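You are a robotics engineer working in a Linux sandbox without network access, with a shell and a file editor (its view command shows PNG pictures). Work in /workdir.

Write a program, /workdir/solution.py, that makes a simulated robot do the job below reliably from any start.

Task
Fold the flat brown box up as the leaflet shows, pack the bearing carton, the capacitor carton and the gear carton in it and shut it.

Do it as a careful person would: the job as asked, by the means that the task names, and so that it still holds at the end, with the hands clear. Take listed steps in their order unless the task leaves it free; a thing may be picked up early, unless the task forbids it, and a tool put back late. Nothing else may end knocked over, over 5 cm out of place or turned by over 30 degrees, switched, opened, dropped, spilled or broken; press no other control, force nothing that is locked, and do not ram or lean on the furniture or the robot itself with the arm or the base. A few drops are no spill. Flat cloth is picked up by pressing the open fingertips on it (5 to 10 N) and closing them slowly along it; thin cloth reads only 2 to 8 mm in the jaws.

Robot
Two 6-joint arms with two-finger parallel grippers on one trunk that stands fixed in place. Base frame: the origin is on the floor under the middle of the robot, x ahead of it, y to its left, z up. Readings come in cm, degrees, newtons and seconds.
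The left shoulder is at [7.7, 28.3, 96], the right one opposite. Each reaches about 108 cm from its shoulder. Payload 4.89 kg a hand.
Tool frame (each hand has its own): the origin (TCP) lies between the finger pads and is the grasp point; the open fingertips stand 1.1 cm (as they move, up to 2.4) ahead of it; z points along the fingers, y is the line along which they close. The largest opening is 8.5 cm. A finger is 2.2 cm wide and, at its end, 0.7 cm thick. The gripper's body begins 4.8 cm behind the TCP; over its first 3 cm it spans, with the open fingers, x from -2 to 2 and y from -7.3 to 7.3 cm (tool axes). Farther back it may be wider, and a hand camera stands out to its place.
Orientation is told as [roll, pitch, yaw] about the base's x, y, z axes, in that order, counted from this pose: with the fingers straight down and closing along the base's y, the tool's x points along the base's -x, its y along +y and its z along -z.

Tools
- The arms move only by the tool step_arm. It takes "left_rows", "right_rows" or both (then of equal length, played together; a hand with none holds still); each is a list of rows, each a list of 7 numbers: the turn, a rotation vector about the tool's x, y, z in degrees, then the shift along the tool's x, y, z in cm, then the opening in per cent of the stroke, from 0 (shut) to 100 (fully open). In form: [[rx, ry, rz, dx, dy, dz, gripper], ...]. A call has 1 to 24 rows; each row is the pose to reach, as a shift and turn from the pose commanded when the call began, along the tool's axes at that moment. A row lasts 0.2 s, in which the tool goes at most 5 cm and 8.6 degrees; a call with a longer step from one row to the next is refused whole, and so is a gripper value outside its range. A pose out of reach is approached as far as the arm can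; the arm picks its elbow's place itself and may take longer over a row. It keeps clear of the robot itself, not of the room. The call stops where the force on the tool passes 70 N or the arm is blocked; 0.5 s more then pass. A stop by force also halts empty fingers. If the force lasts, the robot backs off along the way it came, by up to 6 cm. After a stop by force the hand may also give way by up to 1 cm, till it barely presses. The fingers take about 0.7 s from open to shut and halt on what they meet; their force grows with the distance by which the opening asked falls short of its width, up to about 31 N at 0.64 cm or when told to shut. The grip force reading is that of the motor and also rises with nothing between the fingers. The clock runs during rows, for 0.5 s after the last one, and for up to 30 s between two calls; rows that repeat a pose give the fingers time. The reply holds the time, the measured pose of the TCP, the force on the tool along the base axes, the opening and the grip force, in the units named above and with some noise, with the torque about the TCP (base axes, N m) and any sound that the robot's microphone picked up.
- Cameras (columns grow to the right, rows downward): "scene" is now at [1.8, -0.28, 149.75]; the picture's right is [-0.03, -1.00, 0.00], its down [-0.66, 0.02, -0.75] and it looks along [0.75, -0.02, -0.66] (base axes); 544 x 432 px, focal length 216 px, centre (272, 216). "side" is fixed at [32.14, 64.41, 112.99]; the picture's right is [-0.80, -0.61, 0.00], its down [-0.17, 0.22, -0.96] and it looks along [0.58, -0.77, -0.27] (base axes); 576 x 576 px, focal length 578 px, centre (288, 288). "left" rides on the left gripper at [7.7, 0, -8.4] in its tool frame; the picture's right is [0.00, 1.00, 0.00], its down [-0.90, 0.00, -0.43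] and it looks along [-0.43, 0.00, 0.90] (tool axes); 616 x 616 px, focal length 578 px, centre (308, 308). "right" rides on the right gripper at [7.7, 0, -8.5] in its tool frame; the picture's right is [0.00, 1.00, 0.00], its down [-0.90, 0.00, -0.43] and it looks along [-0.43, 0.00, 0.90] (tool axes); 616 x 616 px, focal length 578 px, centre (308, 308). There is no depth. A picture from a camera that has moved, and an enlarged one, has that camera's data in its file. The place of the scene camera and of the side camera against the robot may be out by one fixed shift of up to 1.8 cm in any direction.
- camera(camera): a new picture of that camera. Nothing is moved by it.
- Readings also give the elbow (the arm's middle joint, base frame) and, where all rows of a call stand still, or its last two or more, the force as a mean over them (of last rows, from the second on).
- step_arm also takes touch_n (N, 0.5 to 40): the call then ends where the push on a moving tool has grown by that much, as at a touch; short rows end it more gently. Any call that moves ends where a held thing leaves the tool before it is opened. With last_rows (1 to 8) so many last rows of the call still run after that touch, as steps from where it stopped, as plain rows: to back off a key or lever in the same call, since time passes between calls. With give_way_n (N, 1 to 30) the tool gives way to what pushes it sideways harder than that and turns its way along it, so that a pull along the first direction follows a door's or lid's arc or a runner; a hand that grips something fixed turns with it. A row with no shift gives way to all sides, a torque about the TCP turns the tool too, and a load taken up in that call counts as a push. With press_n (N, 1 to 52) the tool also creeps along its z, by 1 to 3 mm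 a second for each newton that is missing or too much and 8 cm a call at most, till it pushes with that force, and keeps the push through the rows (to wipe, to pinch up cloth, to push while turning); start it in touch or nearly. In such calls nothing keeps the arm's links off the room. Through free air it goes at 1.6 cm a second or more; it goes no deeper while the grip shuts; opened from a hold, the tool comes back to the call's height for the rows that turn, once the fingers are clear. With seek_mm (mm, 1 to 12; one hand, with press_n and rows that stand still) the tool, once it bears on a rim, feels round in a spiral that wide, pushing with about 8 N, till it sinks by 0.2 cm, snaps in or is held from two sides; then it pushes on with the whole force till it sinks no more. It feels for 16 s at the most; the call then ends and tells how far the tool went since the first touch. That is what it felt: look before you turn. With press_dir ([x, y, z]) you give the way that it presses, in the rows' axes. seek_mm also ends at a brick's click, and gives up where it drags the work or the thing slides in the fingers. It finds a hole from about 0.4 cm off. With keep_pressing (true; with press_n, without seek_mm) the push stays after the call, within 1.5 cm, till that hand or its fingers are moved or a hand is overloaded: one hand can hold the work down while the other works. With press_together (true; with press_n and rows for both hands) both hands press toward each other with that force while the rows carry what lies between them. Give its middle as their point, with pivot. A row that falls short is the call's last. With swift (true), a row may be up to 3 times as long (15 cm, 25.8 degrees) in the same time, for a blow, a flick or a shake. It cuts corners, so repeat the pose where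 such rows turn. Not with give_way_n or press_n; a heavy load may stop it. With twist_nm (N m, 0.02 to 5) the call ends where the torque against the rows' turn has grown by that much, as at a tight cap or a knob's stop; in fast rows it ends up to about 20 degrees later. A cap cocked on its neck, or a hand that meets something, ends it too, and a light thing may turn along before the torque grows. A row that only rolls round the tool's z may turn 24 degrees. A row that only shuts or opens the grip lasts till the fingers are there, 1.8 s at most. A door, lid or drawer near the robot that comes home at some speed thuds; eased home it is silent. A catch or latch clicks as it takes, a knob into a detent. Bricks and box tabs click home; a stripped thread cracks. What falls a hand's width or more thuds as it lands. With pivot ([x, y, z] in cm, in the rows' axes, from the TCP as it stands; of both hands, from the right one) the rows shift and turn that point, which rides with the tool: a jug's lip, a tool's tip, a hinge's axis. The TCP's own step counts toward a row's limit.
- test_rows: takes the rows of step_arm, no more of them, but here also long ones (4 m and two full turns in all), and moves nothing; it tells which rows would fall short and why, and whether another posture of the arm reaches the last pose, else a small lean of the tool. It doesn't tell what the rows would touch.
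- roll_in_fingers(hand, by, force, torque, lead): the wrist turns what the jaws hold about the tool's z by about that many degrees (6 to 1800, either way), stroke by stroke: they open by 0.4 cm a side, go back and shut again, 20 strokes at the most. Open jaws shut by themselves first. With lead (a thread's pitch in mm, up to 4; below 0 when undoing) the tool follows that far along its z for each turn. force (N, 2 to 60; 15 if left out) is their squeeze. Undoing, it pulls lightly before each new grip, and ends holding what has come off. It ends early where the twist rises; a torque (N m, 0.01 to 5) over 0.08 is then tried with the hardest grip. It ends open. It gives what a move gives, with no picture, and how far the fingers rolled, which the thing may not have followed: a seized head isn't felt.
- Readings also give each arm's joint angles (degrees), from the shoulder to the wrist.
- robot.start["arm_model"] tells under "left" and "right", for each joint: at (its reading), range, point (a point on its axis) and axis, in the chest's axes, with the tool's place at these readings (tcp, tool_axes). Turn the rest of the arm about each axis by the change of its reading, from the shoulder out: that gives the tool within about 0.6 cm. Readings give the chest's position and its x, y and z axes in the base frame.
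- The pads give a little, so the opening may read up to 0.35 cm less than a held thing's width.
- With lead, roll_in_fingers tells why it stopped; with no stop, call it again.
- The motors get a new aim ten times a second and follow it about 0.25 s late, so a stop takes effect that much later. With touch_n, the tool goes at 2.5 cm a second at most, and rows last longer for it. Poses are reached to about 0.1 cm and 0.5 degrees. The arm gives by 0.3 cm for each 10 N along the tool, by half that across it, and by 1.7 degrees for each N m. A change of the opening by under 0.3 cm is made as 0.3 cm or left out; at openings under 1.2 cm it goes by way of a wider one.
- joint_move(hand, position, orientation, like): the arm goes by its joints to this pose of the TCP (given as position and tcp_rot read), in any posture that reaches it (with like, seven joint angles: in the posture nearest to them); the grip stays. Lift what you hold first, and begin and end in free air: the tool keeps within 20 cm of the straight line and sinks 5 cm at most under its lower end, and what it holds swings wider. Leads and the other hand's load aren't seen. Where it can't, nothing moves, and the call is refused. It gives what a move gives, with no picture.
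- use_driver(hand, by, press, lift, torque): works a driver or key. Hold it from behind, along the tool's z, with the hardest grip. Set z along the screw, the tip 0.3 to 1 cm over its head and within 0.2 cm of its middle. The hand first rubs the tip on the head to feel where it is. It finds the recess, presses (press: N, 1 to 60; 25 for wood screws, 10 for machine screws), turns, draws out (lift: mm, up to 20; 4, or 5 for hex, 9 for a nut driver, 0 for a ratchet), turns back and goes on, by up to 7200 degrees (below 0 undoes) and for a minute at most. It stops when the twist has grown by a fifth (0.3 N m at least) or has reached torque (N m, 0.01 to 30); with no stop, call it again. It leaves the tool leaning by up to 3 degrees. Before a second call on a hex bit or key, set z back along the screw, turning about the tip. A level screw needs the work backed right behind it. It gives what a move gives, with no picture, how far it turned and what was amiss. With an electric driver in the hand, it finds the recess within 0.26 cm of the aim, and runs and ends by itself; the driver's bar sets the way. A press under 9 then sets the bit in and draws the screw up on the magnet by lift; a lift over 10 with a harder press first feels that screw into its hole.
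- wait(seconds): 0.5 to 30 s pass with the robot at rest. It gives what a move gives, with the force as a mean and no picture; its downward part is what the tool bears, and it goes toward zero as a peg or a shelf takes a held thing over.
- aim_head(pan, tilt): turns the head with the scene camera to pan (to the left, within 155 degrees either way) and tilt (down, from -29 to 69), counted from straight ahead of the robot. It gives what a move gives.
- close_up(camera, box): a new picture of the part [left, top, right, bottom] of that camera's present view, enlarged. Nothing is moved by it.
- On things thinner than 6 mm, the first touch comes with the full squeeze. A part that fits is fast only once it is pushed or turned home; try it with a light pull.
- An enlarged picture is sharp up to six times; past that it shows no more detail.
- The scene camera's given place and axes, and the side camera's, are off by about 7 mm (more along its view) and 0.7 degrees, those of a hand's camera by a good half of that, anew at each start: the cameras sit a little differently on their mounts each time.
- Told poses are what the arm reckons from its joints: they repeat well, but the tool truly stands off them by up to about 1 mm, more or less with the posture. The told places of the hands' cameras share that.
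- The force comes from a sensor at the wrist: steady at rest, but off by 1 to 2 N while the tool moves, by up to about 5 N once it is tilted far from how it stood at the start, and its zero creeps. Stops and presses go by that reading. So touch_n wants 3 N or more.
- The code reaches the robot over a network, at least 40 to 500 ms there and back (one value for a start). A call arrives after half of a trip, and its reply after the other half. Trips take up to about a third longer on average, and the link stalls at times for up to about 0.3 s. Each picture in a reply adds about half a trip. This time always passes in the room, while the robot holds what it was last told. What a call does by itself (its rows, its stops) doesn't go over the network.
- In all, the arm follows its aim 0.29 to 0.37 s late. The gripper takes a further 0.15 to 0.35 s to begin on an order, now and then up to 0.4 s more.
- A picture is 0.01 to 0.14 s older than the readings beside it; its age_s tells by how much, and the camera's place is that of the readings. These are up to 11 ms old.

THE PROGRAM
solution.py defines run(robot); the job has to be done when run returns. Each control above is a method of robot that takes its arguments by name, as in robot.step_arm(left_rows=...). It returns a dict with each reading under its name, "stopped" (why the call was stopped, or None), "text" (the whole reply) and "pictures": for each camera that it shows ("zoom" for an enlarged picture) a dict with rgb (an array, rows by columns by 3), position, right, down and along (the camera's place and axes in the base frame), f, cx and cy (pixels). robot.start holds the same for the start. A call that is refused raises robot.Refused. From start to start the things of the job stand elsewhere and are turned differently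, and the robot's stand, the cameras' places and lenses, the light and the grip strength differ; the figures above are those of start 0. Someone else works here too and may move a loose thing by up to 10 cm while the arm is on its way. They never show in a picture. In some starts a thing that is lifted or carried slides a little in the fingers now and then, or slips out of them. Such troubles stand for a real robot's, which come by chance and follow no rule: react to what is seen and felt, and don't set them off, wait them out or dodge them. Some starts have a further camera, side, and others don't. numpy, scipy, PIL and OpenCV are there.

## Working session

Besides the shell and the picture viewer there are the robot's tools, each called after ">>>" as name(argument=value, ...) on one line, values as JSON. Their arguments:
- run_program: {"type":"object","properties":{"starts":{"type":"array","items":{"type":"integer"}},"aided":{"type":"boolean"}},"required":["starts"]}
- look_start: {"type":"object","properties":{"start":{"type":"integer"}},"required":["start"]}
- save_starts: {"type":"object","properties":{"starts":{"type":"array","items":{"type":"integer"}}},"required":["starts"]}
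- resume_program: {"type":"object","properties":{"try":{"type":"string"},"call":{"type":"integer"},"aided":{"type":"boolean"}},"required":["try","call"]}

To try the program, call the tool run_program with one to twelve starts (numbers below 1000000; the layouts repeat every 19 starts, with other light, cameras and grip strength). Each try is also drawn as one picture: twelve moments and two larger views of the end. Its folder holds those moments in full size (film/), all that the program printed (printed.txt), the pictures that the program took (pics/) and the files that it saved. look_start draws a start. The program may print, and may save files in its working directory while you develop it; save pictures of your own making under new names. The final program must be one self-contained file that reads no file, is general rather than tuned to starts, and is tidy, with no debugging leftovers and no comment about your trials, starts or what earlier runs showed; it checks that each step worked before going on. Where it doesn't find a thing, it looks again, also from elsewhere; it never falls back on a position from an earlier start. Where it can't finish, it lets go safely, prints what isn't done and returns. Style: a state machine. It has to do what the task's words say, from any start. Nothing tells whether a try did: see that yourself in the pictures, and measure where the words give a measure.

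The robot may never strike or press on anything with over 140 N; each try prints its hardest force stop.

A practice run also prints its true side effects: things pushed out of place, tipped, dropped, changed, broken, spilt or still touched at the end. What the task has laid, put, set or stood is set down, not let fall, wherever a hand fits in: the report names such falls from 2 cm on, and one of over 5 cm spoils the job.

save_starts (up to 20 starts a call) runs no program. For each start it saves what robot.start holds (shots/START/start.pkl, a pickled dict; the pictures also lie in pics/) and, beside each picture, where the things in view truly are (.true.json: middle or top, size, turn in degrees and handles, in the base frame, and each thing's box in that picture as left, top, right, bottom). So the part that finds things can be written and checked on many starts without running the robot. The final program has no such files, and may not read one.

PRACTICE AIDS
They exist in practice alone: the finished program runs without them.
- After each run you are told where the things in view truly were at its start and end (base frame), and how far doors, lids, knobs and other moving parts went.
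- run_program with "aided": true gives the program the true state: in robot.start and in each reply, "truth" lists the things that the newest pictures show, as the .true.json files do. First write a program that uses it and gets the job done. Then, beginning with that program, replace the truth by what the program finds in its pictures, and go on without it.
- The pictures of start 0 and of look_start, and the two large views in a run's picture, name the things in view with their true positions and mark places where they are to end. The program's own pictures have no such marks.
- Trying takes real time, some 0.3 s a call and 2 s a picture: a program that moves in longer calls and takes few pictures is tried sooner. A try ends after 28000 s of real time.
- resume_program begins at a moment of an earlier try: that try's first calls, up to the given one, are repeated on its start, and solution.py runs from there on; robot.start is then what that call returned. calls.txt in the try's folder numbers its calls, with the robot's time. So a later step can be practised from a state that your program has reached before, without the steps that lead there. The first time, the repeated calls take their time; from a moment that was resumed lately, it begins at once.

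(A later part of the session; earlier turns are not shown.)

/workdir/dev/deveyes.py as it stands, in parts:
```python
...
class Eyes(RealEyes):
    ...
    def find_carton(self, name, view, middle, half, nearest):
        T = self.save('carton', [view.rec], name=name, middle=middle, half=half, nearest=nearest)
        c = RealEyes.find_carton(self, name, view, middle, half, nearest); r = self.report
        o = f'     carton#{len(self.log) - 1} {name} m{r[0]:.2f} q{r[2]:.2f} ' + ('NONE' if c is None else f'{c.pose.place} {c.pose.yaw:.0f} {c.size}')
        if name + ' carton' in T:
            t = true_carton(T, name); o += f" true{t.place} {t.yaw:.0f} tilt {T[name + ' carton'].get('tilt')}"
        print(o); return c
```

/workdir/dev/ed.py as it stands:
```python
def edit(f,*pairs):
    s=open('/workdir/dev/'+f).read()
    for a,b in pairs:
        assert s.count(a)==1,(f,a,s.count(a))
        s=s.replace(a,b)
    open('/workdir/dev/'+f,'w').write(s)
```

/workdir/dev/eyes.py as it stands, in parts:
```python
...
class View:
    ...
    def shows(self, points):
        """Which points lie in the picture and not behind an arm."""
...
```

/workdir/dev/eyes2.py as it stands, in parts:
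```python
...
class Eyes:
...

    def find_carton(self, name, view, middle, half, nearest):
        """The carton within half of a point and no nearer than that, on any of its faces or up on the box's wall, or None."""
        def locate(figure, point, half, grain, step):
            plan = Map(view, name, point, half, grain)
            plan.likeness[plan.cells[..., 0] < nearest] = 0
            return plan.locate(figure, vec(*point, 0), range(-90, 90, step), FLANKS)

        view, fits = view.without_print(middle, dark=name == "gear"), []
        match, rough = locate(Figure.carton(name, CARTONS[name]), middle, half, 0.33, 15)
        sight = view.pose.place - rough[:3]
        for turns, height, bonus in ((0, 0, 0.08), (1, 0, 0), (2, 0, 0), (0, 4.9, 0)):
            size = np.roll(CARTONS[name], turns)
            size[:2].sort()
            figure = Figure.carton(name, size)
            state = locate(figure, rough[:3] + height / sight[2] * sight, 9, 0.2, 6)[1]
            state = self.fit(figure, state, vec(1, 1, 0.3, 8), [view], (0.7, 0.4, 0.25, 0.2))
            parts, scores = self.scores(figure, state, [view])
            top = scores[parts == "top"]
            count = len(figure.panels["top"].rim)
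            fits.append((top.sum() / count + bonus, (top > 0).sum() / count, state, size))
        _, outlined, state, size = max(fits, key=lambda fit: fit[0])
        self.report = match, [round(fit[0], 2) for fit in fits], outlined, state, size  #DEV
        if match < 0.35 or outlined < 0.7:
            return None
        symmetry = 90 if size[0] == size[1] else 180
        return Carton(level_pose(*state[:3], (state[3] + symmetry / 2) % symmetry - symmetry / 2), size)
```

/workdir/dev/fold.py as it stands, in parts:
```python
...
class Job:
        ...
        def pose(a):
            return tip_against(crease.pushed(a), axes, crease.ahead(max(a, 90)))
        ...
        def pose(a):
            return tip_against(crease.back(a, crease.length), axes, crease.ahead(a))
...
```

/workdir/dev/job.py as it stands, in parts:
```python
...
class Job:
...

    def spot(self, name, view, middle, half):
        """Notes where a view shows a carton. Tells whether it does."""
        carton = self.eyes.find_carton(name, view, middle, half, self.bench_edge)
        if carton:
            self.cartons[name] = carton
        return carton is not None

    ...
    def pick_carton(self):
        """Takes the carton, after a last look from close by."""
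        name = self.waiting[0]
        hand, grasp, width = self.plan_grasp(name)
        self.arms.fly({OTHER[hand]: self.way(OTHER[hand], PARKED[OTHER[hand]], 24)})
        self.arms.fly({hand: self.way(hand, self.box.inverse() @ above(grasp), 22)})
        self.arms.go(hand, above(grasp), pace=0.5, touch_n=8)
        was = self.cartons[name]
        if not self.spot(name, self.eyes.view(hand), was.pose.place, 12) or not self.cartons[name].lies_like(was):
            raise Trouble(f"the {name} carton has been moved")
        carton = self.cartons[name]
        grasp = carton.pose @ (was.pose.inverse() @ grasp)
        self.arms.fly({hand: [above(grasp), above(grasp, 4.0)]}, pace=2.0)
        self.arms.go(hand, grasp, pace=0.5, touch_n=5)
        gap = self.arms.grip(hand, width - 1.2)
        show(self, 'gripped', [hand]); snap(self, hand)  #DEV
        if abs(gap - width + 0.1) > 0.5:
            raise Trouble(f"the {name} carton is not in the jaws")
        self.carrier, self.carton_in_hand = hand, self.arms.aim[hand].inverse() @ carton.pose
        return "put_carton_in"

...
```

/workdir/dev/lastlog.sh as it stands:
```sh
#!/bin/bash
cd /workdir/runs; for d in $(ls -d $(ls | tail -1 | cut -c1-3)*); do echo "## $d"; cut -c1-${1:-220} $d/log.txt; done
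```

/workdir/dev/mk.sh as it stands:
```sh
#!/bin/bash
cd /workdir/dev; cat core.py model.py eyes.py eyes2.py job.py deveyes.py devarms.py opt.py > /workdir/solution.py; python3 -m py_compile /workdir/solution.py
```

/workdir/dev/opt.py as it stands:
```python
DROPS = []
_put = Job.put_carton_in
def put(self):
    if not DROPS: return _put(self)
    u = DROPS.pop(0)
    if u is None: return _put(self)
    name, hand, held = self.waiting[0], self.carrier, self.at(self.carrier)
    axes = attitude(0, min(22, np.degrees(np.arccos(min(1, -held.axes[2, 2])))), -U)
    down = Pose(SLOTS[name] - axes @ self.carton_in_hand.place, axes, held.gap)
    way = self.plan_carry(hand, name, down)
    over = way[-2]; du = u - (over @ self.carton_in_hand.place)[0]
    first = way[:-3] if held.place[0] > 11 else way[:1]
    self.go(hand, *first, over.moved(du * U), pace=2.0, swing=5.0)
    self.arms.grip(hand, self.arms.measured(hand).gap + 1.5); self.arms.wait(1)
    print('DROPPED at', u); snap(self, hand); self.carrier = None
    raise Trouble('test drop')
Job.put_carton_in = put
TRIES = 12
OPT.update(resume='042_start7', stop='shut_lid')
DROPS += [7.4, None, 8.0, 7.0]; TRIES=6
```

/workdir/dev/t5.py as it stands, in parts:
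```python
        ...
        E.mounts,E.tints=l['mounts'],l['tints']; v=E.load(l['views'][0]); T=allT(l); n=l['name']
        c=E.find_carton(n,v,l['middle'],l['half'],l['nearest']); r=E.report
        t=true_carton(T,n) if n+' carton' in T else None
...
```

>>> resume_program(try="042_start7", call=338, aided=true)

```text
start 7: the program ran to its end; ended at 1026 s after 124 calls; force stops 0; side effects: sb capacitor was dropped, not set down; capacitor carton was let fall 8 cm into its place; picture: runs/043_start7/film.png
truly, at the start (base frame, cm): flat brown box middle [69.6, 4.2, 76.1], turned 159.0 degrees; bearing carton middle [90.3, 13.3, 77.2], turned -93.0 degrees; flat brown box inside top [69.6, 4.0, 76.3], turned 159.0 degrees; capacitor carton middle [90.5, 3.5, 77.3], turned -71.0 degrees; gear carton middle [87.4, -6.7, 77.1], turned -90.0 degrees; test block lid middle [87.3, 40.0, 79.0], turned to -0.0 degrees (shut 0.0, open 100.0); flat brown box right lid wing middle [52.8, -11.9, 76.1], turned to 0.0 degrees (shut 90.0, open 0.0); quick-connect test block middle [88.0, 40.0, 78.1], turned -90.0 degrees; flat brown box lid flap middle [59.0, -24.1, 76.1], turned to 0.0 degrees (shut 90.0, open 0.0); flat brown box lid middle [62.4, -15.1, 76.1], turned to 0.0 degrees (shut 90.0, open 0.0); flat brown box inner wall middle [75.3, 19.1, 76.1], turned to 0.0 degrees (shut 90.0, open 0.0); flat brown box right back ear middle [55.6, -1.8, 76.1], turned to 0.0 degrees (shut 90.0, open 0.0); flat brown box right front ear middle [63.1, 18.1, 76.1], turned to -0.0 degrees (shut 90.0, open 0.0); flat brown box back wall middle [65.9, -5.7, 76.1], turned to -0.0 degrees (shut 90.0, open 0.0); flat brown box wall top middle [74.3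, 16.6, 76.1], turned to -0.0 degrees (shut 90.0, open 0.0); flat brown box left lid wing middle [71.6, -19.0, 76.1], turned to 0.0 degrees (shut 90.0, open 0.0)
truly, at the end (base frame, cm): flat brown box middle [65.0, 15.6, 76.1], turned 179.0 degrees; bearing carton middle [60.2, 15.4, 77.5], turned -91.0 degrees; flat brown box inside top [65.0, 15.4, 76.3], turned 179.0 degrees; capacitor carton middle [75.1, 15.1, 77.7], turned -91.0 degrees; gear carton middle [87.4, -6.7, 77.1], turned -90.0 degrees; flat brown box lid flap middle [64.7, -8.3, 90.4], turned to 57.8 degrees (shut 90.0, open 0.0); flat brown box wall top middle [65.1, 23.4, 81.0], turned to 88.0 degrees (shut 90.0, open 0.0); flat brown box front wall middle [65.1, 23.7, 78.6], turned to 89.4 degrees (shut 90.0, open 0.0); flat brown box inner wall middle [65.1, 23.0, 78.6], turned to 91.1 degrees (shut 90.0, open 0.0); flat brown box left front ear middle [70.8, 23.3, 78.6], turned to 89.6 degrees (shut 90.0, open 0.0); flat brown box right lid wing middle [56.5, -1.5, 85.4], turned to 89.9 degrees (shut 90.0, open 0.0); flat brown box lid middle [64.7, -2.5, 83.8], turned to -0.2 degrees (shut 90.0, open 0.0); flat brown box left lid wing middle [72.9, -1.7, 85.4], turned to 90.5 degrees (shut 90.0, open 0.0); flat brown box right side middle [56.3, 15.7, 78.6], turned to 89.2 degrees (shut 90.0, open 0.0); test block lid middle [87.3, 40.0, 79.0], turned to -0.0 degrees (shut 0.0, open 100.0); flat brown box left side middle [73.7, 15.4, 78.6], turned to 89.2 degrees (shut 90.0, open 0.0)
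truly, parts that move: test block lid turns from 0 (shut) to 100 (open) degrees: -0 at the start, -0 to -0 on the way, -0 at the end; flat brown box right lid wing turns from 90 (shut) to 0 (open) degrees: 0 at the start, 0 to 89.9 on the way, 89.9 at the end; flat brown box lid flap turns from 90 (shut) to 0 (open) degrees: 0 at the start, 0 to 57.8 on the way, 57.8 at the end; flat brown box lid turns from 90 (shut) to 0 (open) degrees: 0 at the start, -0.2 to 0 on the way, -0.2 at the end; flat brown box inner wall turns from 90 (shut) to 0 (open) degrees: 0 at the start, 0 to 91.1 on the way, 91.1 at the end; flat brown box right back ear turns from 90 (shut) to 0 (open) degrees: 0 at the start, 0 to 90.3 on the way, 90.3 at the end; flat brown box right front ear turns from 90 (shut) to 0 (open) degrees: -0 at the start, -0 to 89.6 on the way, 89.6 at the end; flat brown box back wall turns from 90 (shut) to 0 (open) degrees: -0 at the start, -0 to 37.8 on the way, 37.8 at the end
Trouble with picking the cartons: the capacitor carton has been moved.
Trouble with picking the cartons: the capacitor carton has been moved.
Trouble with picking the cartons: the capacitor carton has been moved.
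Trouble with picking the cartons: the capacitor carton has been moved.
Trouble with finding the cartons: the capacitor carton is nowhere to be seen.
Trouble with picking the cartons: the capacitor carton has been moved.
Trouble with picking the cartons: the capacitor carton has been moved.
Not done: picking the cartons, putting the cartons in, checking the cartons, shutting the lid, taking the hands away.
```

```bash
cd /workdir/dev; ./lastlog.sh 200 | grep -v gear | head -34; python3 t5.py 043_start7:2,6,8
```

```text
## 043_start7
resumed find_carton 783.8 784.2
== find_carton 784.2
     carton#0 capacitor m0.17 q0.00 NONE true[75.1 15.1 76. ] -1 tilt 90
     carton#2 capacitor m0.54 q0.55 NONE true[75.1 15.1 76. ] -1 tilt 90
     carton#4 capacitor m0.51 q0.50 NONE true[75.1 15.1 76. ] -1 tilt 90
     carton#6 capacitor m0.70 q1.00 [75.3  14.99 76.13] -1 [2.6 5.8 3.4] true[75.1 15.1 76. ] -1 tilt 90
== pick_carton 795.8
   plan left 0 -1 0 -0.6 16
   plan right 0 -1 0 -0.6 28
   plan right 1 89 0 0.3 154
     carton#8 capacitor m0.56 q0.55 NONE true[75.1 15.1 76. ] -1 tilt 90
Trouble with picking the cartons: the capacitor carton has been moved.
== recover 806.0
     look#9 [65.15 15.52 76.12] -1.0 err[ 0.15 -0.08  0.12] -0.31 q0.31 0.33 bw=35 lid=3  5.8s
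== find_carton 815.0
     carton#10 capacitor m0.17 q0.33 NONE true[75.1 15.1 76. ] -1 tilt 90
     carton#12 capacitor m0.53 q0.55 NONE true[75.1 15.1 76. ] -1 tilt 90
     carton#14 capacitor m0.48 q0.50 NONE true[75.1 15.1 76. ] -1 tilt 90
     carton#16 capacitor m0.70 q1.00 [75.28 15.   76.12] -1 [2.6 5.8 3.4] true[75.1 15.1 76. ] -1 tilt 90
== pick_carton 832.5
   plan left 0 -1 0 -0.7 17
   plan left 1 89 0 0.4 141
   plan right 0 -1 0 -0.7 29
   plan right 1 89 0 0.4 153
     carton#18 capacitor m0.56 q0.55 NONE true[75.1 15.1 76. ] -1 tilt 90
Trouble with picking the cartons: the capacitor carton has been moved.
== recover 842.4
     look#19 [65.15 15.5  76.12] -1.0 err[ 0.15 -0.1   0.12] -0.33 q0.31 0.33 bw=35 lid=3  5.7s
== find_carton 850.6
     carton#20 capacitor m0.17 q0.00 NONE true[75.1 15.1 76. ] -1 tilt 90
     carton#22 capacitor m0.53 q0.55 NONE true[75.1 15.1 76. ] -1 tilt 90
     carton#24 capacitor m0.50 q0.50 NONE true[75.1 15.1 76. ] -1 tilt 90
     carton#26 capacitor m0.69 q1.00 [75.27 14.98 76.13] -1 [2.6 5.8 3.4] true[75.1 15.1 76. ] -1 tilt 90
043_start7 2 capa NONE m0.54 q0.55 [-0.01 -0.04  0.04 -0.16]
043_start7 6 capa [ 0.2  -0.11  0.13] -0.0 [2.6 5.8 3.4] m0.70 q1.00 [ 0.09  0.17  0.24 -0.08]
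043_start7 8 capa NONE m0.56 q0.55 [-0.02 -0.07  0.05 -0.12]
```

View /workdir/m1.png

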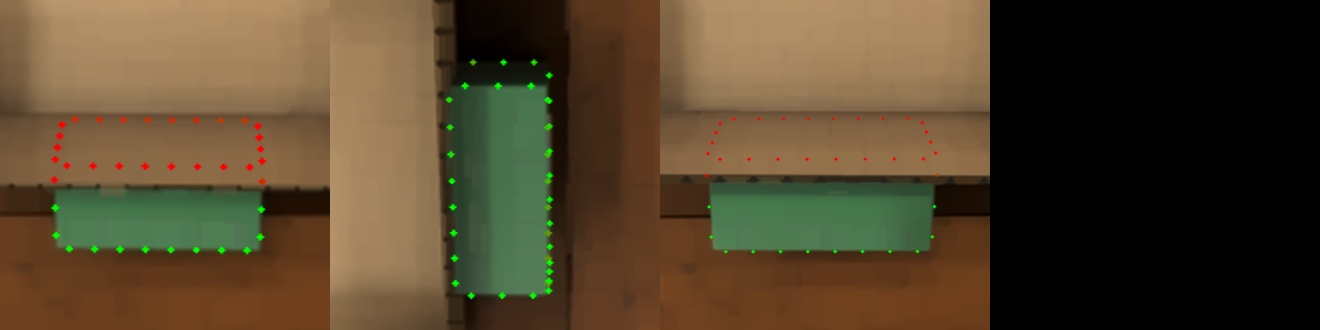

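```bash
cd /workdir/dev; grep -n "lies_like" -A4 model.py; python3 - <<'E'
from ed import edit
edit('eyes2.py',
("def find_carton(self, name, view, middle, half, nearest):","def find_carton(self, name, view, middle, half, nearest, share):"),
("""        \"\"\"The carton within half of a point and no nearer than that, on any of its faces or up on the box's wall, or None.\"\"\"""",
 """        \"\"\"The carton within half of a point and no nearer than nearest, if that share of its top's outline shows.

        It may lie on any of its faces, or up on the box's wall.
        \"\"\""""),
("outlined < 0.7","outlined < share"))
edit('job.py',
("def spot(self, name, view, middle, half):","def spot(self, name, view, middle, half, share=0.7):"),
("self.eyes.find_carton(name, view, middle, half, self.bench_edge)","self.eyes.find_carton(name, view, middle, half, self.bench_edge, share)"),
("was.pose.place, 12) or","was.pose.place, 12, 0.5) or"))
edit('deveyes.py',
("def find_carton(self, name, view, middle, half, nearest):","def find_carton(self, name, view, middle, half, nearest, share):"),
("RealEyes.find_carton(self, name, view, middle, half, nearest)","RealEyes.find_carton(self, name, view, middle, half, nearest, share)"))
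edit('t5.py',("l['nearest'])","l['nearest'],0.7)"))
E
./mk.sh
```

```text
135:    def lies_like(self, other):
136-        return bool((self.size == other.size).all() and np.linalg.norm(self.pose.place - other.pose.place) < 2
137-                    and self.pose.angle_to(other.pose) < 15)
```

>>> resume_program(try="042_start7", call=338, aided=true)

```text
start 7: the program ran to its end; ended at 1014 s after 131 calls; force stops 0; side effects: sb capacitor was dropped, not set down; sb gears was dropped, not set down; capacitor carton was let fall 5 cm into its place; gear carton was let fall 7 cm into its place; picture: runs/044_start7/film.png
truly, at the start (base frame, cm): flat brown box middle [69.6, 4.2, 76.1], turned 159.0 degrees; bearing carton middle [90.3, 13.3, 77.2], turned -93.0 degrees; flat brown box inside top [69.6, 4.0, 76.3], turned 159.0 degrees; capacitor carton middle [90.5, 3.5, 77.3], turned -71.0 degrees; gear carton middle [87.4, -6.7, 77.1], turned -90.0 degrees; test block lid middle [87.3, 40.0, 79.0], turned to -0.0 degrees (shut 0.0, open 100.0); flat brown box right lid wing middle [52.8, -11.9, 76.1], turned to 0.0 degrees (shut 90.0, open 0.0); quick-connect test block middle [88.0, 40.0, 78.1], turned -90.0 degrees; flat brown box lid flap middle [59.0, -24.1, 76.1], turned to 0.0 degrees (shut 90.0, open 0.0); flat brown box lid middle [62.4, -15.1, 76.1], turned to 0.0 degrees (shut 90.0, open 0.0); flat brown box inner wall middle [75.3, 19.1, 76.1], turned to 0.0 degrees (shut 90.0, open 0.0); flat brown box right back ear middle [55.6, -1.8, 76.1], turned to 0.0 degrees (shut 90.0, open 0.0); flat brown box right front ear middle [63.1, 18.1, 76.1], turned to -0.0 degrees (shut 90.0, open 0.0); flat brown box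 back wall middle [65.9, -5.7, 76.1], turned to -0.0 degrees (shut 90.0, open 0.0); flat brown box wall top middle [74.3, 16.6, 76.1], turned to -0.0 degrees (shut 90.0, open 0.0); flat brown box left lid wing middle [71.6, -19.0, 76.1], turned to 0.0 degrees (shut 90.0, open 0.0)
truly, at the end (base frame, cm): flat brown box middle [64.9, 15.6, 76.1], turned 179.0 degrees; bearing carton middle [60.1, 15.3, 77.5], turned -91.0 degrees; flat brown box inside top [64.9, 15.4, 76.3], turned 179.0 degrees; capacitor carton middle [65.1, 15.2, 77.6], turned -91.0 degrees; gear carton middle [70.0, 15.1, 78.3], turned -91.0 degrees; flat brown box wall top middle [65.0, 23.4, 81.0], turned to 88.0 degrees (shut 90.0, open 0.0); flat brown box inner wall middle [65.0, 23.0, 78.6], turned to 91.1 degrees (shut 90.0, open 0.0); flat brown box front wall middle [65.0, 23.7, 78.6], turned to 89.4 degrees (shut 90.0, open 0.0); flat brown box right side middle [56.2, 15.6, 78.6], turned to 89.2 degrees (shut 90.0, open 0.0); flat brown box right front ear middle [59.2, 23.5, 78.6], turned to 89.6 degrees (shut 90.0, open 0.0); flat brown box lid flap middle [64.6, -8.4, 90.3], turned to 57.8 degrees (shut 90.0, open 0.0); flat brown box left side middle [73.6, 15.5, 78.6], turned to 89.2 degrees (shut 90.0, open 0.0); flat brown box right back ear middle [58.8, 7.8, 78.6], turned to 90.3 degrees (shut 90.0, open 0.0); flat brown box left back ear middle [70.8, 7.8, 78.6], turned to 93.1 degrees (shut 90.0, open 0.0); flat brown box right lid wing middle [56.5, -1.6, 85.4], turned to 89.9 degrees (shut 90.0, open 0.0); flat brown box left lid wing middle [72.9, -1.7, 85.4], turned to 90.5 degrees (shut 90.0, open 0.0)
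truly, parts that move: test block lid turns from 0 (shut) to 100 (open) degrees: -0 at the start, -0 to -0 on the way, -0 at the end; flat brown box right lid wing turns from 90 (shut) to 0 (open) degrees: 0 at the start, 0 to 89.9 on the way, 89.9 at the end; flat brown box lid flap turns from 90 (shut) to 0 (open) degrees: 0 at the start, 0 to 57.8 on the way, 57.8 at the end; flat brown box lid turns from 90 (shut) to 0 (open) degrees: 0 at the start, -0.4 to 0 on the way, -0.4 at the end; flat brown box inner wall turns from 90 (shut) to 0 (open) degrees: 0 at the start, 0 to 91.1 on the way, 91.1 at the end; flat brown box right back ear turns from 90 (shut) to 0 (open) degrees: 0 at the start, 0 to 90.3 on the way, 90.3 at the end; flat brown box right front ear turns from 90 (shut) to 0 (open) degrees: -0 at the start, -0 to 89.6 on the way, 89.6 at the end; flat brown box back wall turns from 90 (shut) to 0 (open) degrees: -0 at the start, -0 to 37.8 on the way, 37.6 at the end
Trouble with putting the cartons in: test drop.
Trouble with putting the cartons in: test drop.
Trouble with finding the cartons: the gear carton is nowhere to be seen.
Trouble with putting the cartons in: test drop.
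```

```bash
cd /workdir/dev; ./lastlog.sh 330 | grep -E "==|DROPPED|Trouble|down t|> " | sed -e 's/box\[.*unseen:[A-Za-z,]*//' | cut -c1-200; ls /workdir/runs/034_start201; grep -l "Trouble" /workdir/runs/03[134]*/printed.txt | xargs grep -H Trouble | cut -c15-220
```

```text
== find_carton 784.2
== pick_carton 796.0
     >   bear[-5.05 -0.2   1.38] -1 t0 capa[10.06 -0.45  1.58] 0 t90 gear[ 22.62 -21.84   0.98] 0 t0
== put_carton_in 811.9
DROPPED at 7.4
     >   bear[-5.05 -0.2   1.38] -1 t0 capa[ 4.75 -0.34  1.48] -1 t0 gear[ 22.62 -21.84   0.98] 0 t0
Trouble with putting the cartons in: test drop.
== recover 817.2
== find_carton 825.2
== pick_carton 838.1
     >   bear[-4.97 -0.18  1.38] -1 t0 capa[ 4.93 -0.44  1.48] 0 t0 gear[ 22.65 -21.89   0.98] 0 t0
== put_carton_in 852.0
     >   bear[-4.97 -0.18  1.38] -1 t0 capa[-0.07 -0.31  7.38] -1 t0 gear[ 22.65 -21.89   0.98] 0 t0
down t=862.4 | l tip[ 0.24 -0.3   0.4 ] e[ 0.04 -0.1   0.  ] F[ 0.51 -0.49  0.4 ] g5.81
== check_carton 866.2
== find_carton 868.7
== pick_carton 873.0
     >   bear[-4.99 -0.16  1.38] -1 t0 capa[ 0.01 -0.28  1.48] -1 t0 gear[ 22.65 -22.04   0.98] 1 t0
== put_carton_in 888.8
DROPPED at 8.0
     >   bear[-4.99 -0.16  1.38] -1 t0 capa[ 0.01 -0.28  1.48] -1 t0 gear[ 6.41 -0.08  2.18] 1 t90
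Trouble with putting the cartons in: test drop.
== recover 896.8
== find_carton 905.8
Trouble with finding the cartons: the gear carton is nowhere to be seen.
== recover 929.4
== find_carton 934.3
== pick_carton 944.6
     >   bear[-4.99 -0.25  1.38] -1 t0 capa[ 0.02 -0.28  1.48] -1 t0 gear[ 6.42 -0.4   2.18] 1 t90
== put_carton_in 958.4
DROPPED at 7.0
     >   bear[-4.99 -0.25  1.38] -1 t0 capa[ 0.02 -0.28  1.48] -1 t0 gear[ 6.72 -0.2   2.18] -2 t90
Trouble with putting the cartons in: test drop.
== recover 963.7
== find_carton 972.5
== pick_carton 981.9
     >   bear[-4.98 -0.24  1.38] -1 t0 capa[ 0.02 -0.27  1.48] -1 t0 gear[ 6.73 -0.38  2.18] -1 t90
== put_carton_in 996.5
     >   bear[-4.98 -0.24  1.38] -1 t0 capa[ 0.02 -0.27  1.48] -1 t0 gear[ 4.92 -0.2   7.98] -1 t90
down t=1006.4 | l tip[ 5.06 -0.29  0.45] e[-0.04 -0.09  0.  ] F[ 0.82 -1.19  0.7 ] g5.21
== check_carton 1010.2
== shut_lid 1012.7
calls.txt
film
film.png
pics
printed.txt
solution.py
031_start0/printed.txt:Trouble with raising the back wall: the back wall stands at 30 degrees.
031_start0/printed.txt:Trouble with raising the back wall: the back wall stands at 36 degrees.
031_start0/printed.txt:Trouble with raising the back wall: the back wall stands at 38 degrees.
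031_start13/printed.txt:Trouble with raising the back wall: the back wall stands at 33 degrees.
031_start13/printed.txt:Trouble with raising the back wall: the back wall stands at 36 degrees.
031_start13/printed.txt:Trouble with raising the back wall: the back wall stands at 38 degrees.
031_start18/printed.txt:Trouble with folding the lid's flap and wings: the far wing stands at -1 degrees.
031_start18/printed.txt:Trouble with raising the back wall: the back wall stands at 33 degrees.
031_start18/printed.txt:Trouble with raising the back wall: the back wall stands at 36 degrees.
031_start18/printed.txt:Trouble with picking the cartons: the capacitor carton has been moved.
031_start18/printed.txt:Trouble with picking the cartons: the capacitor carton has been moved.
031_start18/printed.txt:Trouble with picking the cartons: the capacitor carton has been moved.
031_start18/printed.txt:Trouble with picking the cartons: the capacitor carton has been moved.
031_start18/printed.txt:Trouble with picking the cartons: the capacitor carton has been moved.
031_start4/printed.txt:Trouble with raising the back wall: the back wall stands at 30 degrees.
031_start4/printed.txt:Trouble with raising the back wall: the back wall stands at 36 degrees.
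031_start4/printed.txt:Trouble with raising the back wall: the back wall stands at 38 degrees.
031_start4/printed.txt:Trouble with picking the cartons: the gear carton is not in the jaws.
033_start1/printed.txt:Trouble with putting the cartons in: the left arm was stopped (stopped in row 7 (left hand): the held thing left the tool; the commanded pose is now the measured one).
033_start1/printed.txt:Trouble with putting the cartons in: the left arm was stopped (stopped in row 6 (left hand): the held thing left the tool; the commanded pose is now the measured one).
033_start11/printed.txt:Trouble with putting the cartons in: the left arm was stopped (stopped in row 6 (left hand): the held thing left the tool; the commanded pose is now the measured one).
033_start3/printed.txt:Trouble with picking the cartons: the bearing carton is not in the jaws.
034_start201/printed.txt:Trouble with picking the cartons: the bearing carton is not in the jaws.
034_start209/printed.txt:Trouble with folding up the sides: the near side stands at 3 degrees.
034_start210/printed.txt:Trouble with locking the front wall: the front wall is not in the jaws.
034_start210/printed.txt:Trouble with locking the front wall: the front wall is not in the jaws.
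034_start210/printed.txt:Trouble with turning in the back ears: the far back ear stands at -10 degrees.
034_start210/printed.txt:Trouble with picking the cartons: the left arm was stopped (stopped in row 7 (left hand): the force on the tool changed by as much as was asked; the commanded pose now lies on the r
034_start210/printed.txt:Trouble with picking the cartons: the left arm was stopped (stopped in row 8 (left hand): the force on the tool changed by as much as was asked; the commanded pose now lies on the r
034_start210/printed.txt:Trouble with picking the cartons: the left arm was stopped (stopped in row 8 (left hand): the force on the tool changed by as much as was asked; the commanded pose now lies on the r
034_start210/printed.txt:Trouble with picking the cartons: the left arm was stopped (stopped in row 9 (left hand): the force on the tool changed by as much as was asked; the commanded pose now lies on the r
```

```bash
cd /workdir/dev; echo "PEEK[0]='scene'" > opt.py; ./mk.sh
```

```text
(no output)
```

>>> run_program(starts=[229,211,212,213,214,215,216,217,218,219,220,221], aided=true)

```text
start 229: the program ran to its end; ended at 754 s after 284 calls; force stops 0; side effects: none; picture: runs/045_start229/film.png
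truly, at the start (base frame, cm): flat brown box middle [73.5, -5.6, 76.1], turned -174.0 degrees; bearing carton middle [95.7, 12.7, 77.2], turned -75.0 degrees; flat brown box inside top [73.6, -5.8, 76.3], turned -174.0 degrees; capacitor carton middle [95.7, -0.4, 77.3], turned -107.0 degrees; gear carton middle [93.1, -9.1, 77.1], turned -71.0 degrees; flat brown box right lid wing middle [65.8, -27.5, 76.1], turned to 0.0 degrees (shut 90.0, open 0.0); flat brown box lid flap middle [76.7, -35.7, 76.1], turned to 0.0 degrees (shut 90.0, open 0.0); flat brown box lid middle [75.7, -26.1, 76.1], turned to 0.0 degrees (shut 90.0, open 0.0); flat brown box right back ear middle [63.7, -17.2, 76.1], turned to 0.0 degrees (shut 90.0, open 0.0); flat brown box inner wall middle [71.9, 10.3, 76.1], turned to 0.0 degrees (shut 90.0, open 0.0); flat brown box right front ear middle [61.4, 3.9, 76.1], turned to -0.0 degrees (shut 90.0, open 0.0); flat brown box back wall middle [74.7, -16.1, 76.1], turned to -0.0 degrees (shut 90.0, open 0.0); flat brown box wall top middle [72.1, 7.6, 76.1], turned to -0.0 degrees (shut 90.0, open 0.0); flat brown box front wall middle [72.4, 4.9, 76.1], turned to -0.0 degrees (shut 90.0, open 0.0); flat brown box left lid wing middle [85.7, -25.4, 76.1], turned to 0.0 degrees (shut 90.0, open 0.0); flat brown box right side middle [62.5, -6.8, 76.1], turned to 0.0 degrees (shut 90.0, open 0.0)
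truly, at the end (base frame, cm): flat brown box middle [69.8, 17.8, 76.2], turned -177.0 degrees; bearing carton middle [95.7, 12.7, 77.2], turned -75.0 degrees; flat brown box inside top [69.8, 17.6, 76.3], turned -177.0 degrees; capacitor carton middle [95.7, -0.4, 77.3], turned -107.0 degrees; gear carton middle [93.1, -9.1, 77.1], turned -71.0 degrees; flat brown box wall top middle [69.4, 25.6, 80.9], turned to 92.6 degrees (shut 90.0, open 0.0); flat brown box right front ear middle [63.6, 25.3, 78.6], turned to 89.6 degrees (shut 90.0, open 0.0); flat brown box front wall middle [69.4, 25.9, 78.6], turned to 89.4 degrees (shut 90.0, open 0.0); flat brown box lid flap middle [71.4, -11.4, 77.9], turned to 60.6 degrees (shut 90.0, open 0.0); flat brown box inner wall middle [69.4, 25.2, 78.6], turned to 86.5 degrees (shut 90.0, open 0.0); flat brown box left front ear middle [75.1, 25.9, 78.6], turned to 89.6 degrees (shut 90.0, open 0.0); flat brown box right side middle [61.2, 17.3, 78.6], turned to 89.5 degrees (shut 90.0, open 0.0); flat brown box right lid wing middle [60.9, -3.7, 76.3], turned to 4.7 degrees (shut 90.0, open 0.0); flat brown box lid middle [70.9, -2.8, 76.1], turned to 0.0 degrees (shut 90.0, open 0.0); flat brown box left side middle [78.5, 18.2, 78.6], turned to 89.5 degrees (shut 90.0, open 0.0); test block lid middle [92.3, 35.0, 79.0], turned to -0.0 degrees (shut 0.0, open 100.0)
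truly, parts that move: flat brown box right lid wing turns from 90 (shut) to 0 (open) degrees: 0 at the start, 0 to 6.1 on the way, 4.7 at the end; flat brown box lid flap turns from 90 (shut) to 0 (open) degrees: 0 at the start, 0 to 111.9 on the way, 60.6 at the end; flat brown box lid turns from 90 (shut) to 0 (open) degrees: 0 at the start, -0.4 to 0.2 on the way, 0 at the end; flat brown box right back ear turns from 90 (shut) to 0 (open) degrees: 0 at the start, -27.9 to 166.3 on the way, 92.9 at the end; flat brown box inner wall turns from 90 (shut) to 0 (open) degrees: 0 at the start, 0 to 122.4 on the way, 86.5 at the end; flat brown box right front ear turns from 90 (shut) to 0 (open) degrees: -0 at the start, -27.9 to 165 on the way, 89.6 at the end; flat brown box back wall turns from 90 (shut) to 0 (open) degrees: -0 at the start, -1.5 to 0.4 on the way, -0 at the end; flat brown box wall top turns from 90 (shut) to 0 (open) degrees: -0 at the start, -0 to 95 on the way, 92.6 at the end
Trouble with folding the lid's flap and wings: the near wing stands at 6 degrees.
Trouble with folding the lid's flap and wings: the near wing stands at 6 degrees.
Trouble with folding the lid's flap and wings: the near wing stands at 8 degrees.
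Trouble with folding the lid's flap and wings: the near wing stands at 8 degrees.
Trouble with folding the lid's flap and wings: the near wing stands at 7 degrees.
Trouble with folding the lid's flap and wings: the near wing stands at 7 degrees.
Not done: folding the lid's flap and wings, raising the back wall, finding the cartons, picking the cartons, putting the cartons in, checking the cartons, shutting the lid, taking the hands away.

start 211: the program ran to its end; ended at 739 s after 327 calls; force stops 0; side effects: none; picture: runs/045_start211/film.png
truly, at the start (base frame, cm): flat brown box middle [78.9, -1.1, 76.1], turned 169.0 degrees; bearing carton middle [100.7, 17.7, 77.2], turned -82.0 degrees; flat brown box inside top [78.8, -1.2, 76.3], turned 169.0 degrees; capacitor carton middle [97.7, 6.0, 77.3], turned -86.0 degrees; gear carton middle [98.4, -3.6, 77.1], turned -121.0 degrees; flat brown box right lid wing middle [65.0, -19.7, 76.1], turned to 0.0 degrees (shut 90.0, open 0.0); flat brown box right back ear middle [66.0, -9.3, 76.1], turned to 0.0 degrees (shut 90.0, open 0.0); flat brown box right front ear middle [70.0, 11.6, 76.1], turned to -0.0 degrees (shut 90.0, open 0.0); flat brown box lid middle [75.0, -21.3, 76.1], turned to 0.0 degrees (shut 90.0, open 0.0); flat brown box right side middle [68.0, 1.0, 76.1], turned to 0.0 degrees (shut 90.0, open 0.0); flat brown box lid flap middle [73.1, -30.7, 76.1], turned to 0.0 degrees (shut 90.0, open 0.0); flat brown box back wall middle [76.9, -11.4, 76.1], turned to -0.0 degrees (shut 90.0, open 0.0); flat brown box inner wall middle [81.9, 14.7, 76.1], turned to 0.0 degrees (shut 90.0, open 0.0); flat brown box wall top middle [81.4, 12.0, 76.1], turned to -0.0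 degrees (shut 90.0, open 0.0); flat brown box front wall middle [80.9, 9.3, 76.1], turned to -0.0 degrees (shut 90.0, open 0.0); flat brown box left lid wing middle [84.8, -23.5, 76.1], turned to 0.0 degrees (shut 90.0, open 0.0)
truly, at the end (base frame, cm): flat brown box middle [73.1, 15.6, 76.1], turned -178.0 degrees; bearing carton middle [68.5, 15.2, 77.5], turned -88.0 degrees; flat brown box inside top [73.1, 15.5, 76.3], turned -178.0 degrees; capacitor carton middle [73.3, 15.4, 77.6], turned -88.0 degrees; gear carton middle [78.5, 15.5, 77.4], turned -88.0 degrees; flat brown box wall top middle [72.9, 23.5, 81.0], turned to 85.5 degrees (shut 90.0, open 0.0); flat brown box right front ear middle [67.1, 23.3, 78.6], turned to 89.6 degrees (shut 90.0, open 0.0); flat brown box front wall middle [72.9, 23.8, 78.6], turned to 89.4 degrees (shut 90.0, open 0.0); flat brown box inner wall middle [72.9, 23.1, 78.6], turned to 93.7 degrees (shut 90.0, open 0.0); flat brown box lid flap middle [72.9, 22.6, 78.3], turned to 84.8 degrees (shut 90.0, open 0.0); flat brown box left front ear middle [78.6, 23.6, 78.6], turned to 89.6 degrees (shut 90.0, open 0.0); flat brown box lid middle [73.1, 14.9, 80.6], turned to 94.9 degrees (shut 90.0, open 0.0); flat brown box right side middle [64.4, 15.4, 78.6], turned to 89.6 degrees (shut 90.0, open 0.0); flat brown box right lid wing middle [64.9, 14.9, 78.8], turned to 89.8 degrees (shut 90.0, open 0.0); flat brown box left side middle [81.8, 15.9, 78.6], turned to 89.6 degrees (shut 90.0, open 0.0); flat brown box left lid wing middle [81.3, 15.4, 78.8], turned to 88.8 degrees (shut 90.0, open 0.0)
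truly, parts that move: flat brown box right lid wing turns from 90 (shut) to 0 (open) degrees: 0 at the start, 0 to 160 on the way, 89.8 at the end; flat brown box right back ear turns from 90 (shut) to 0 (open) degrees: 0 at the start, -27.9 to 165.9 on the way, 89.7 at the end; flat brown box right front ear turns from 90 (shut) to 0 (open) degrees: -0 at the start, -27.9 to 164.4 on the way, 89.6 at the end; flat brown box lid turns from 90 (shut) to 0 (open) degrees: 0 at the start, -0.3 to 94.9 on the way, 94.9 at the end; flat brown box right side turns from 90 (shut) to 0 (open) degrees: 0 at the start, 0 to 146.6 on the way, 89.6 at the end; flat brown box lid flap turns from 90 (shut) to 0 (open) degrees: 0 at the start, 0 to 110.1 on the way, 84.8 at the end; flat brown box back wall turns from 90 (shut) to 0 (open) degrees: -0 at the start, -1.2 to 90.6 on the way, 87.6 at the end; flat brown box inner wall turns from 90 (shut) to 0 (open) degrees: 0 at the start, 0 to 122.3 on the way, 93.7 at the end
The box is folded, packed and shut.

start 212: the program ran to its end; ended at 930 s after 343 calls; force stops 0; side effects: none; picture: runs/045_start212/film.png
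truly, at the start (base frame, cm): flat brown box middle [72.8, -3.0, 76.1], turned -174.0 degrees; bearing carton middle [95.7, 5.2, 77.2], turned -106.0 degrees; flat brown box inside top [72.8, -3.1, 76.3], turned -174.0 degrees; capacitor carton middle [95.2, -3.1, 77.3], turned -92.0 degrees; gear carton middle [92.6, -11.7, 77.1], turned -83.0 degrees; flat brown box lid flap middle [75.9, -33.0, 76.1], turned to 0.0 degrees (shut 90.0, open 0.0); flat brown box right lid wing middle [65.0, -24.8, 76.1], turned to 0.0 degrees (shut 90.0, open 0.0); flat brown box lid middle [74.9, -23.5, 76.1], turned to 0.0 degrees (shut 90.0, open 0.0); flat brown box right back ear middle [62.9, -14.6, 76.1], turned to 0.0 degrees (shut 90.0, open 0.0); flat brown box left lid wing middle [85.0, -22.8, 76.1], turned to 0.0 degrees (shut 90.0, open 0.0); flat brown box back wall middle [73.9, -13.5, 76.1], turned to -0.0 degrees (shut 90.0, open 0.0); flat brown box inner wall middle [71.2, 13.0, 76.1], turned to 0.0 degrees (shut 90.0, open 0.0); flat brown box wall top middle [71.4, 10.3, 76.1], turned to -0.0 degrees (shut 90.0, open 0.0); flat brown box right front ear middle [60.7, 6.6, 76.1], turned to -0.0 degrees (shut 90.0, open 0.0); flat brown box front wall middle [71.7, 7.6, 76.1], turned to -0.0 degrees (shut 90.0, open 0.0); flat brown box left back ear middle [84.9, -12.3, 76.1], turned to 0.0 degrees (shut 90.0, open 0.0)
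truly, at the end (base frame, cm): flat brown box middle [69.4, 15.2, 76.1], turned -178.0 degrees; bearing carton middle [64.5, 14.9, 77.5], turned -87.0 degrees; flat brown box inside top [69.4, 15.0, 76.3], turned -178.0 degrees; capacitor carton middle [69.5, 14.9, 77.6], turned -88.0 degrees; gear carton middle [74.4, 15.2, 77.4], turned -88.0 degrees; flat brown box wall top middle [69.1, 23.0, 81.0], turned to 90.5 degrees (shut 90.0, open 0.0); flat brown box right front ear middle [63.3, 22.8, 78.6], turned to 89.6 degrees (shut 90.0, open 0.0); flat brown box front wall middle [69.1, 23.4, 78.6], turned to 89.4 degrees (shut 90.0, open 0.0); flat brown box inner wall middle [69.1, 22.6, 78.6], turned to 88.6 degrees (shut 90.0, open 0.0); flat brown box lid flap middle [69.1, 22.2, 78.4], turned to 84.9 degrees (shut 90.0, open 0.0); flat brown box left front ear middle [74.8, 23.2, 78.6], turned to 89.6 degrees (shut 90.0, open 0.0); flat brown box lid middle [69.4, 14.5, 80.6], turned to 94.8 degrees (shut 90.0, open 0.0); flat brown box right side middle [60.7, 14.9, 78.6], turned to 89.6 degrees (shut 90.0, open 0.0); flat brown box right lid wing middle [61.2, 14.4, 78.8], turned to 89.1 degrees (shut 90.0, open 0.0); flat brown box left lid wing middle [77.5, 15.0, 78.8], turned to 91.4 degrees (shut 90.0, open 0.0); flat brown box left side middle [78.0, 15.5, 78.6], turned to 89.6 degrees (shut 90.0, open 0.0)
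truly, parts that move: flat brown box lid flap turns from 90 (shut) to 0 (open) degrees: 0 at the start, 0 to 111.5 on the way, 84.9 at the end; flat brown box right lid wing turns from 90 (shut) to 0 (open) degrees: 0 at the start, 0 to 159.5 on the way, 89.1 at the end; flat brown box lid turns from 90 (shut) to 0 (open) degrees: 0 at the start, -0.4 to 94.8 on the way, 94.8 at the end; flat brown box right back ear turns from 90 (shut) to 0 (open) degrees: 0 at the start, -27.9 to 165.3 on the way, 89.5 at the end; flat brown box left lid wing turns from 90 (shut) to 0 (open) degrees: 0 at the start, 0 to 157.8 on the way, 91.4 at the end; flat brown box back wall turns from 90 (shut) to 0 (open) degrees: -0 at the start, -1.5 to 90.6 on the way, 87.5 at the end; flat brown box inner wall turns from 90 (shut) to 0 (open) degrees: 0 at the start, 0 to 120.3 on the way, 88.6 at the end; flat brown box wall top turns from 90 (shut) to 0 (open) degrees: -0 at the start, -0 to 93.7 on the way, 90.5 at the end
Trouble with picking the cartons: the capacitor carton is not in the jaws.
The box is folded, packed and shut.

start 213: the program ran to its end; ended at 838 s after 326 calls; force stops 0; side effects: none; picture: runs/045_start213/film.png
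truly, at the start (base frame, cm): flat brown box middle [65.6, 4.3, 76.1], turned -179.0 degrees; bearing carton middle [85.7, 20.1, 77.2], turned -81.0 degrees; flat brown box inside top [65.6, 4.2, 76.3], turned -179.0 degrees; capacitor carton middle [83.1, 11.3, 77.3], turned -76.0 degrees; gear carton middle [85.1, 1.7, 77.1], turned -91.0 degrees; flat brown box lid flap middle [66.3, -25.9, 76.1], turned to 0.0 degrees (shut 90.0, open 0.0); flat brown box lid middle [66.1, -16.3, 76.1], turned to 0.0 degrees (shut 90.0, open 0.0); flat brown box right lid wing middle [56.0, -16.8, 76.1], turned to 0.0 degrees (shut 90.0, open 0.0); flat brown box left lid wing middle [76.1, -16.4, 76.1], turned to 0.0 degrees (shut 90.0, open 0.0); test block lid middle [82.3, 45.0, 79.0], turned to -0.0 degrees (shut 0.0, open 100.0); flat brown box back wall middle [65.9, -6.2, 76.1], turned to -0.0 degrees (shut 90.0, open 0.0); flat brown box right back ear middle [54.8, -6.4, 76.1], turned to 0.0 degrees (shut 90.0, open 0.0); flat brown box inner wall middle [65.3, 20.3, 76.1], turned to 0.0 degrees (shut 90.0, open 0.0); quick-connect test block middle [83.0, 45.0, 78.1], turned -90.0 degrees; flat brown box left back ear middle [76.9, -6.0, 76.1], turned to 0.0 degrees (shut 90.0, open 0.0); flat brown box wall top middle [65.3, 17.6, 76.1], turned to -0.0 degrees (shut 90.0, open 0.0)
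truly, at the end (base frame, cm): flat brown box middle [59.8, 15.8, 76.1], turned -178.0 degrees; bearing carton middle [55.1, 15.3, 77.5], turned -87.0 degrees; flat brown box inside top [59.8, 15.7, 76.3], turned -178.0 degrees; capacitor carton middle [60.0, 15.4, 77.6], turned -88.0 degrees; gear carton middle [65.1, 15.7, 77.4], turned -88.0 degrees; flat brown box wall top middle [59.6, 23.7, 80.9], turned to 92.2 degrees (shut 90.0, open 0.0); flat brown box right front ear middle [53.8, 23.5, 78.6], turned to 89.6 degrees (shut 90.0, open 0.0); flat brown box front wall middle [59.6, 24.0, 78.6], turned to 89.4 degrees (shut 90.0, open 0.0); flat brown box inner wall middle [59.6, 23.3, 78.6], turned to 87.0 degrees (shut 90.0, open 0.0); flat brown box lid flap middle [59.6, 22.8, 78.5], turned to 85.2 degrees (shut 90.0, open 0.0); flat brown box left front ear middle [65.3, 23.9, 78.6], turned to 89.6 degrees (shut 90.0, open 0.0); flat brown box lid middle [59.9, 15.1, 80.7], turned to 94.5 degrees (shut 90.0, open 0.0); flat brown box right side middle [51.2, 15.5, 78.6], turned to 89.6 degrees (shut 90.0, open 0.0); flat brown box right lid wing middle [51.7, 15.1, 78.8], turned to 89.9 degrees (shut 90.0, open 0.0); test block lid middle [82.3, 45.0, 79.0], turned to -0.0 degrees (shut 0.0, open 100.0); flat brown box left lid wing middle [68.0, 15.6, 78.8], turned to 90.7 degrees (shut 90.0, open 0.0)
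truly, parts that move: flat brown box lid flap turns from 90 (shut) to 0 (open) degrees: 0 at the start, 0 to 111 on the way, 85.2 at the end; flat brown box lid turns from 90 (shut) to 0 (open) degrees: 0 at the start, -0.6 to 94.5 on the way, 94.5 at the end; flat brown box right lid wing turns from 90 (shut) to 0 (open) degrees: 0 at the start, 0 to 163.1 on the way, 89.9 at the end; flat brown box left lid wing turns from 90 (shut) to 0 (open) degrees: 0 at the start, 0 to 156.8 on the way, 90.7 at the end; test block lid turns from 0 (shut) to 100 (open) degrees: -0 at the start, -0 to -0 on the way, -0 at the end; flat brown box back wall turns from 90 (shut) to 0 (open) degrees: -0 at the start, -1.5 to 90.6 on the way, 87.5 at the end; flat brown box right back ear turns from 90 (shut) to 0 (open) degrees: 0 at the start, -27.9 to 166 on the way, 89.4 at the end; flat brown box inner wall turns from 90 (shut) to 0 (open) degrees: 0 at the start, 0 to 123.4 on the way, 87 at the end
The box is folded, packed and shut.

start 214: the program ran to its end; ended at 783 s after 361 calls; force stops 0; side effects: none; picture: runs/045_start214/film.png
truly, at the start (base frame, cm): flat brown box middle [55.2, -10.2, 76.1], turned 167.0 degrees; bearing carton middle [80.6, 4.2, 77.2], turned -73.0 degrees; flat brown box inside top [55.1, -10.4, 76.3], turned 167.0 degrees; capacitor carton middle [80.4, -6.8, 77.3], turned -106.0 degrees; gear carton middle [80.2, -15.3, 77.1], turned -90.0 degrees; flat brown box left lid wing middle [60.3, -32.9, 76.1], turned to 0.0 degrees (shut 90.0, open 0.0); flat brown box left back ear middle [63.6, -22.9, 76.1], turned to 0.0 degrees (shut 90.0, open 0.0); flat brown box inner wall middle [58.7, 5.4, 76.1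], turned to 0.0 degrees (shut 90.0, open 0.0); flat brown box lid middle [50.6, -30.3, 76.1], turned to -0.0 degrees (shut 90.0, open 0.0); flat brown box back wall middle [52.8, -20.5, 76.1], turned to -0.0 degrees (shut 90.0, open 0.0); flat brown box wall top middle [58.1, 2.8, 76.1], turned to -0.0 degrees (shut 90.0, open 0.0); flat brown box left side middle [66.0, -12.7, 76.1], turned to 0.0 degrees (shut 90.0, open 0.0); test block lid middle [77.3, 30.0, 79.0], turned to -0.0 degrees (shut 0.0, open 100.0); flat brown box front wall middle [57.5, 0.1, 76.1], turned to -0.0 degrees (shut 90.0, open 0.0); flat brown box lid flap middle [48.5, -39.7, 76.1], turned to 0.0 degrees (shut 90.0, open 0.0); flat brown box left front ear middle [68.3, -2.2, 76.1], turned to -0.0 degrees (shut 90.0, open 0.0)
truly, at the end (base frame, cm): flat brown box middle [54.3, 14.4, 76.1], turned -179.0 degrees; bearing carton middle [49.4, 14.0, 77.5], turned -89.0 degrees; flat brown box inside top [54.3, 14.2, 76.3], turned -179.0 degrees; capacitor carton middle [54.5, 14.1, 77.6], turned -89.0 degrees; gear carton middle [59.5, 14.1, 77.4], turned -89.0 degrees; flat brown box wall top middle [54.1, 22.2, 81.0], turned to 86.4 degrees (shut 90.0, open 0.0); flat brown box right front ear middle [48.3, 22.1, 78.6], turned to 89.6 degrees (shut 90.0, open 0.0); flat brown box front wall middle [54.1, 22.5, 78.6], turned to 89.4 degrees (shut 90.0, open 0.0); flat brown box inner wall middle [54.1, 21.8, 78.6], turned to 92.7 degrees (shut 90.0, open 0.0); flat brown box left front ear middle [59.8, 22.3, 78.6], turned to 89.6 degrees (shut 90.0, open 0.0); flat brown box lid flap middle [54.5, 5.5, 96.1], turned to 58.6 degrees (shut 90.0, open 0.0); flat brown box lid middle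 [54.5, 3.5, 87.5], turned to 42.6 degrees (shut 90.0, open 0.0); flat brown box right side middle [45.6, 14.1, 78.6], turned to 89.2 degrees (shut 90.0, open 0.0); flat brown box right lid wing middle [46.3, 5.1, 87.7], turned to 89.6 degrees (shut 90.0, open 0.0); new white capacitor middle [73.1, 53.7, 76.9], turned -70.0 degrees; flat brown box left side middle [62.9, 14.6, 78.6], turned to 89.2 degrees (shut 90.0, open 0.0)
truly, parts that move: flat brown box left lid wing turns from 90 (shut) to 0 (open) degrees: 0 at the start, 0 to 158 on the way, 90.6 at the end; flat brown box left back ear turns from 90 (shut) to 0 (open) degrees: 0 at the start, -25.4 to 164.6 on the way, 89 at the end; flat brown box inner wall turns from 90 (shut) to 0 (open) degrees: 0 at the start, 0 to 124.1 on the way, 92.7 at the end; flat brown box lid turns from 90 (shut) to 0 (open) degrees: -0 at the start, -0.4 to 80 on the way, 42.6 at the end; flat brown box back wall turns from 90 (shut) to 0 (open) degrees: -0 at the start, -0.2 to 90.6 on the way, 74.8 at the end; flat brown box wall top turns from 90 (shut) to 0 (open) degrees: -0 at the start, -0 to 87.5 on the way, 86.4 at the end; flat brown box left side turns from 90 (shut) to 0 (open) degrees: 0 at the start, 0 to 145.2 on the way, 89.2 at the end; test block lid turns from 0 (shut) to 100 (open) degrees: -0 at the start, -0 to -0 on the way, -0 at the end
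Trouble with putting the cartons in: the left arm was stopped (stopped in row 16 (left hand): the held thing left the tool; the commanded pose is now the measured one).
Trouble with shutting the lid: the right arm was stopped (stopped in row 8 (right hand): the force on the tool changed by as much as was asked; the commanded pose now lies on the row's line, as far along as the tool got).
Trouble with shutting the lid: the box is not where it was.
Trouble with shutting the lid: the box is not where it was.
Trouble with shutting the lid: the box is not where it was.
Trouble with shutting the lid: the box is not where it was.
Trouble with shutting the lid: the box is not where it was.
Not done: shutting the lid, taking the hands away.

start 215: the program ran to its end; ended at 821 s after 347 calls; force stops 0; side effects: none; picture: runs/045_start215/film.png
truly, at the start (base frame, cm): flat brown box middle [68.6, 6.2, 76.1], turned -162.0 degrees; bearing carton middle [90.0, 12.3, 77.2], turned -94.0 degrees; flat brown box inside top [68.7, 6.1, 76.3], turned -162.0 degrees; capacitor carton middle [89.6, 4.7, 77.3], turned -94.0 degrees; gear carton middle [90.4, -9.0, 77.1], turned -69.0 degrees; flat brown box inner wall middle [63.6, 21.4, 76.1], turned to 0.0 degrees (shut 90.0, open 0.0); flat brown box wall top middle [64.5, 18.9, 76.1], turned to -0.0 degrees (shut 90.0, open 0.0); flat brown box left front ear middle [75.8, 19.9, 76.1], turned to -0.0 degrees (shut 90.0, open 0.0); flat brown box front wall middle [65.3, 16.3, 76.1], turned to -0.0 degrees (shut 90.0, open 0.0); flat brown box right back ear middle [61.5, -7.2, 76.1], turned to 0.0 degrees (shut 90.0, open 0.0); test block lid middle [87.3, 35.0, 79.0], turned to -0.0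 degrees (shut 0.0, open 100.0); flat brown box right lid wing middle [65.7, -16.8, 76.1], turned to 0.0 degrees (shut 90.0, open 0.0); quick-connect test block middle [88.0, 35.0, 78.1], turned -90.0 degrees; flat brown box right side middle [58.1, 2.8, 76.1], turned to 0.0 degrees (shut 90.0, open 0.0); flat brown box right front ear middle [54.8, 13.0, 76.1], turned to -0.0 degrees (shut 90.0, open 0.0); flat brown box back wall middle [72.0, -3.8, 76.1], turned to -0.0 degrees (shut 90.0, open 0.0)
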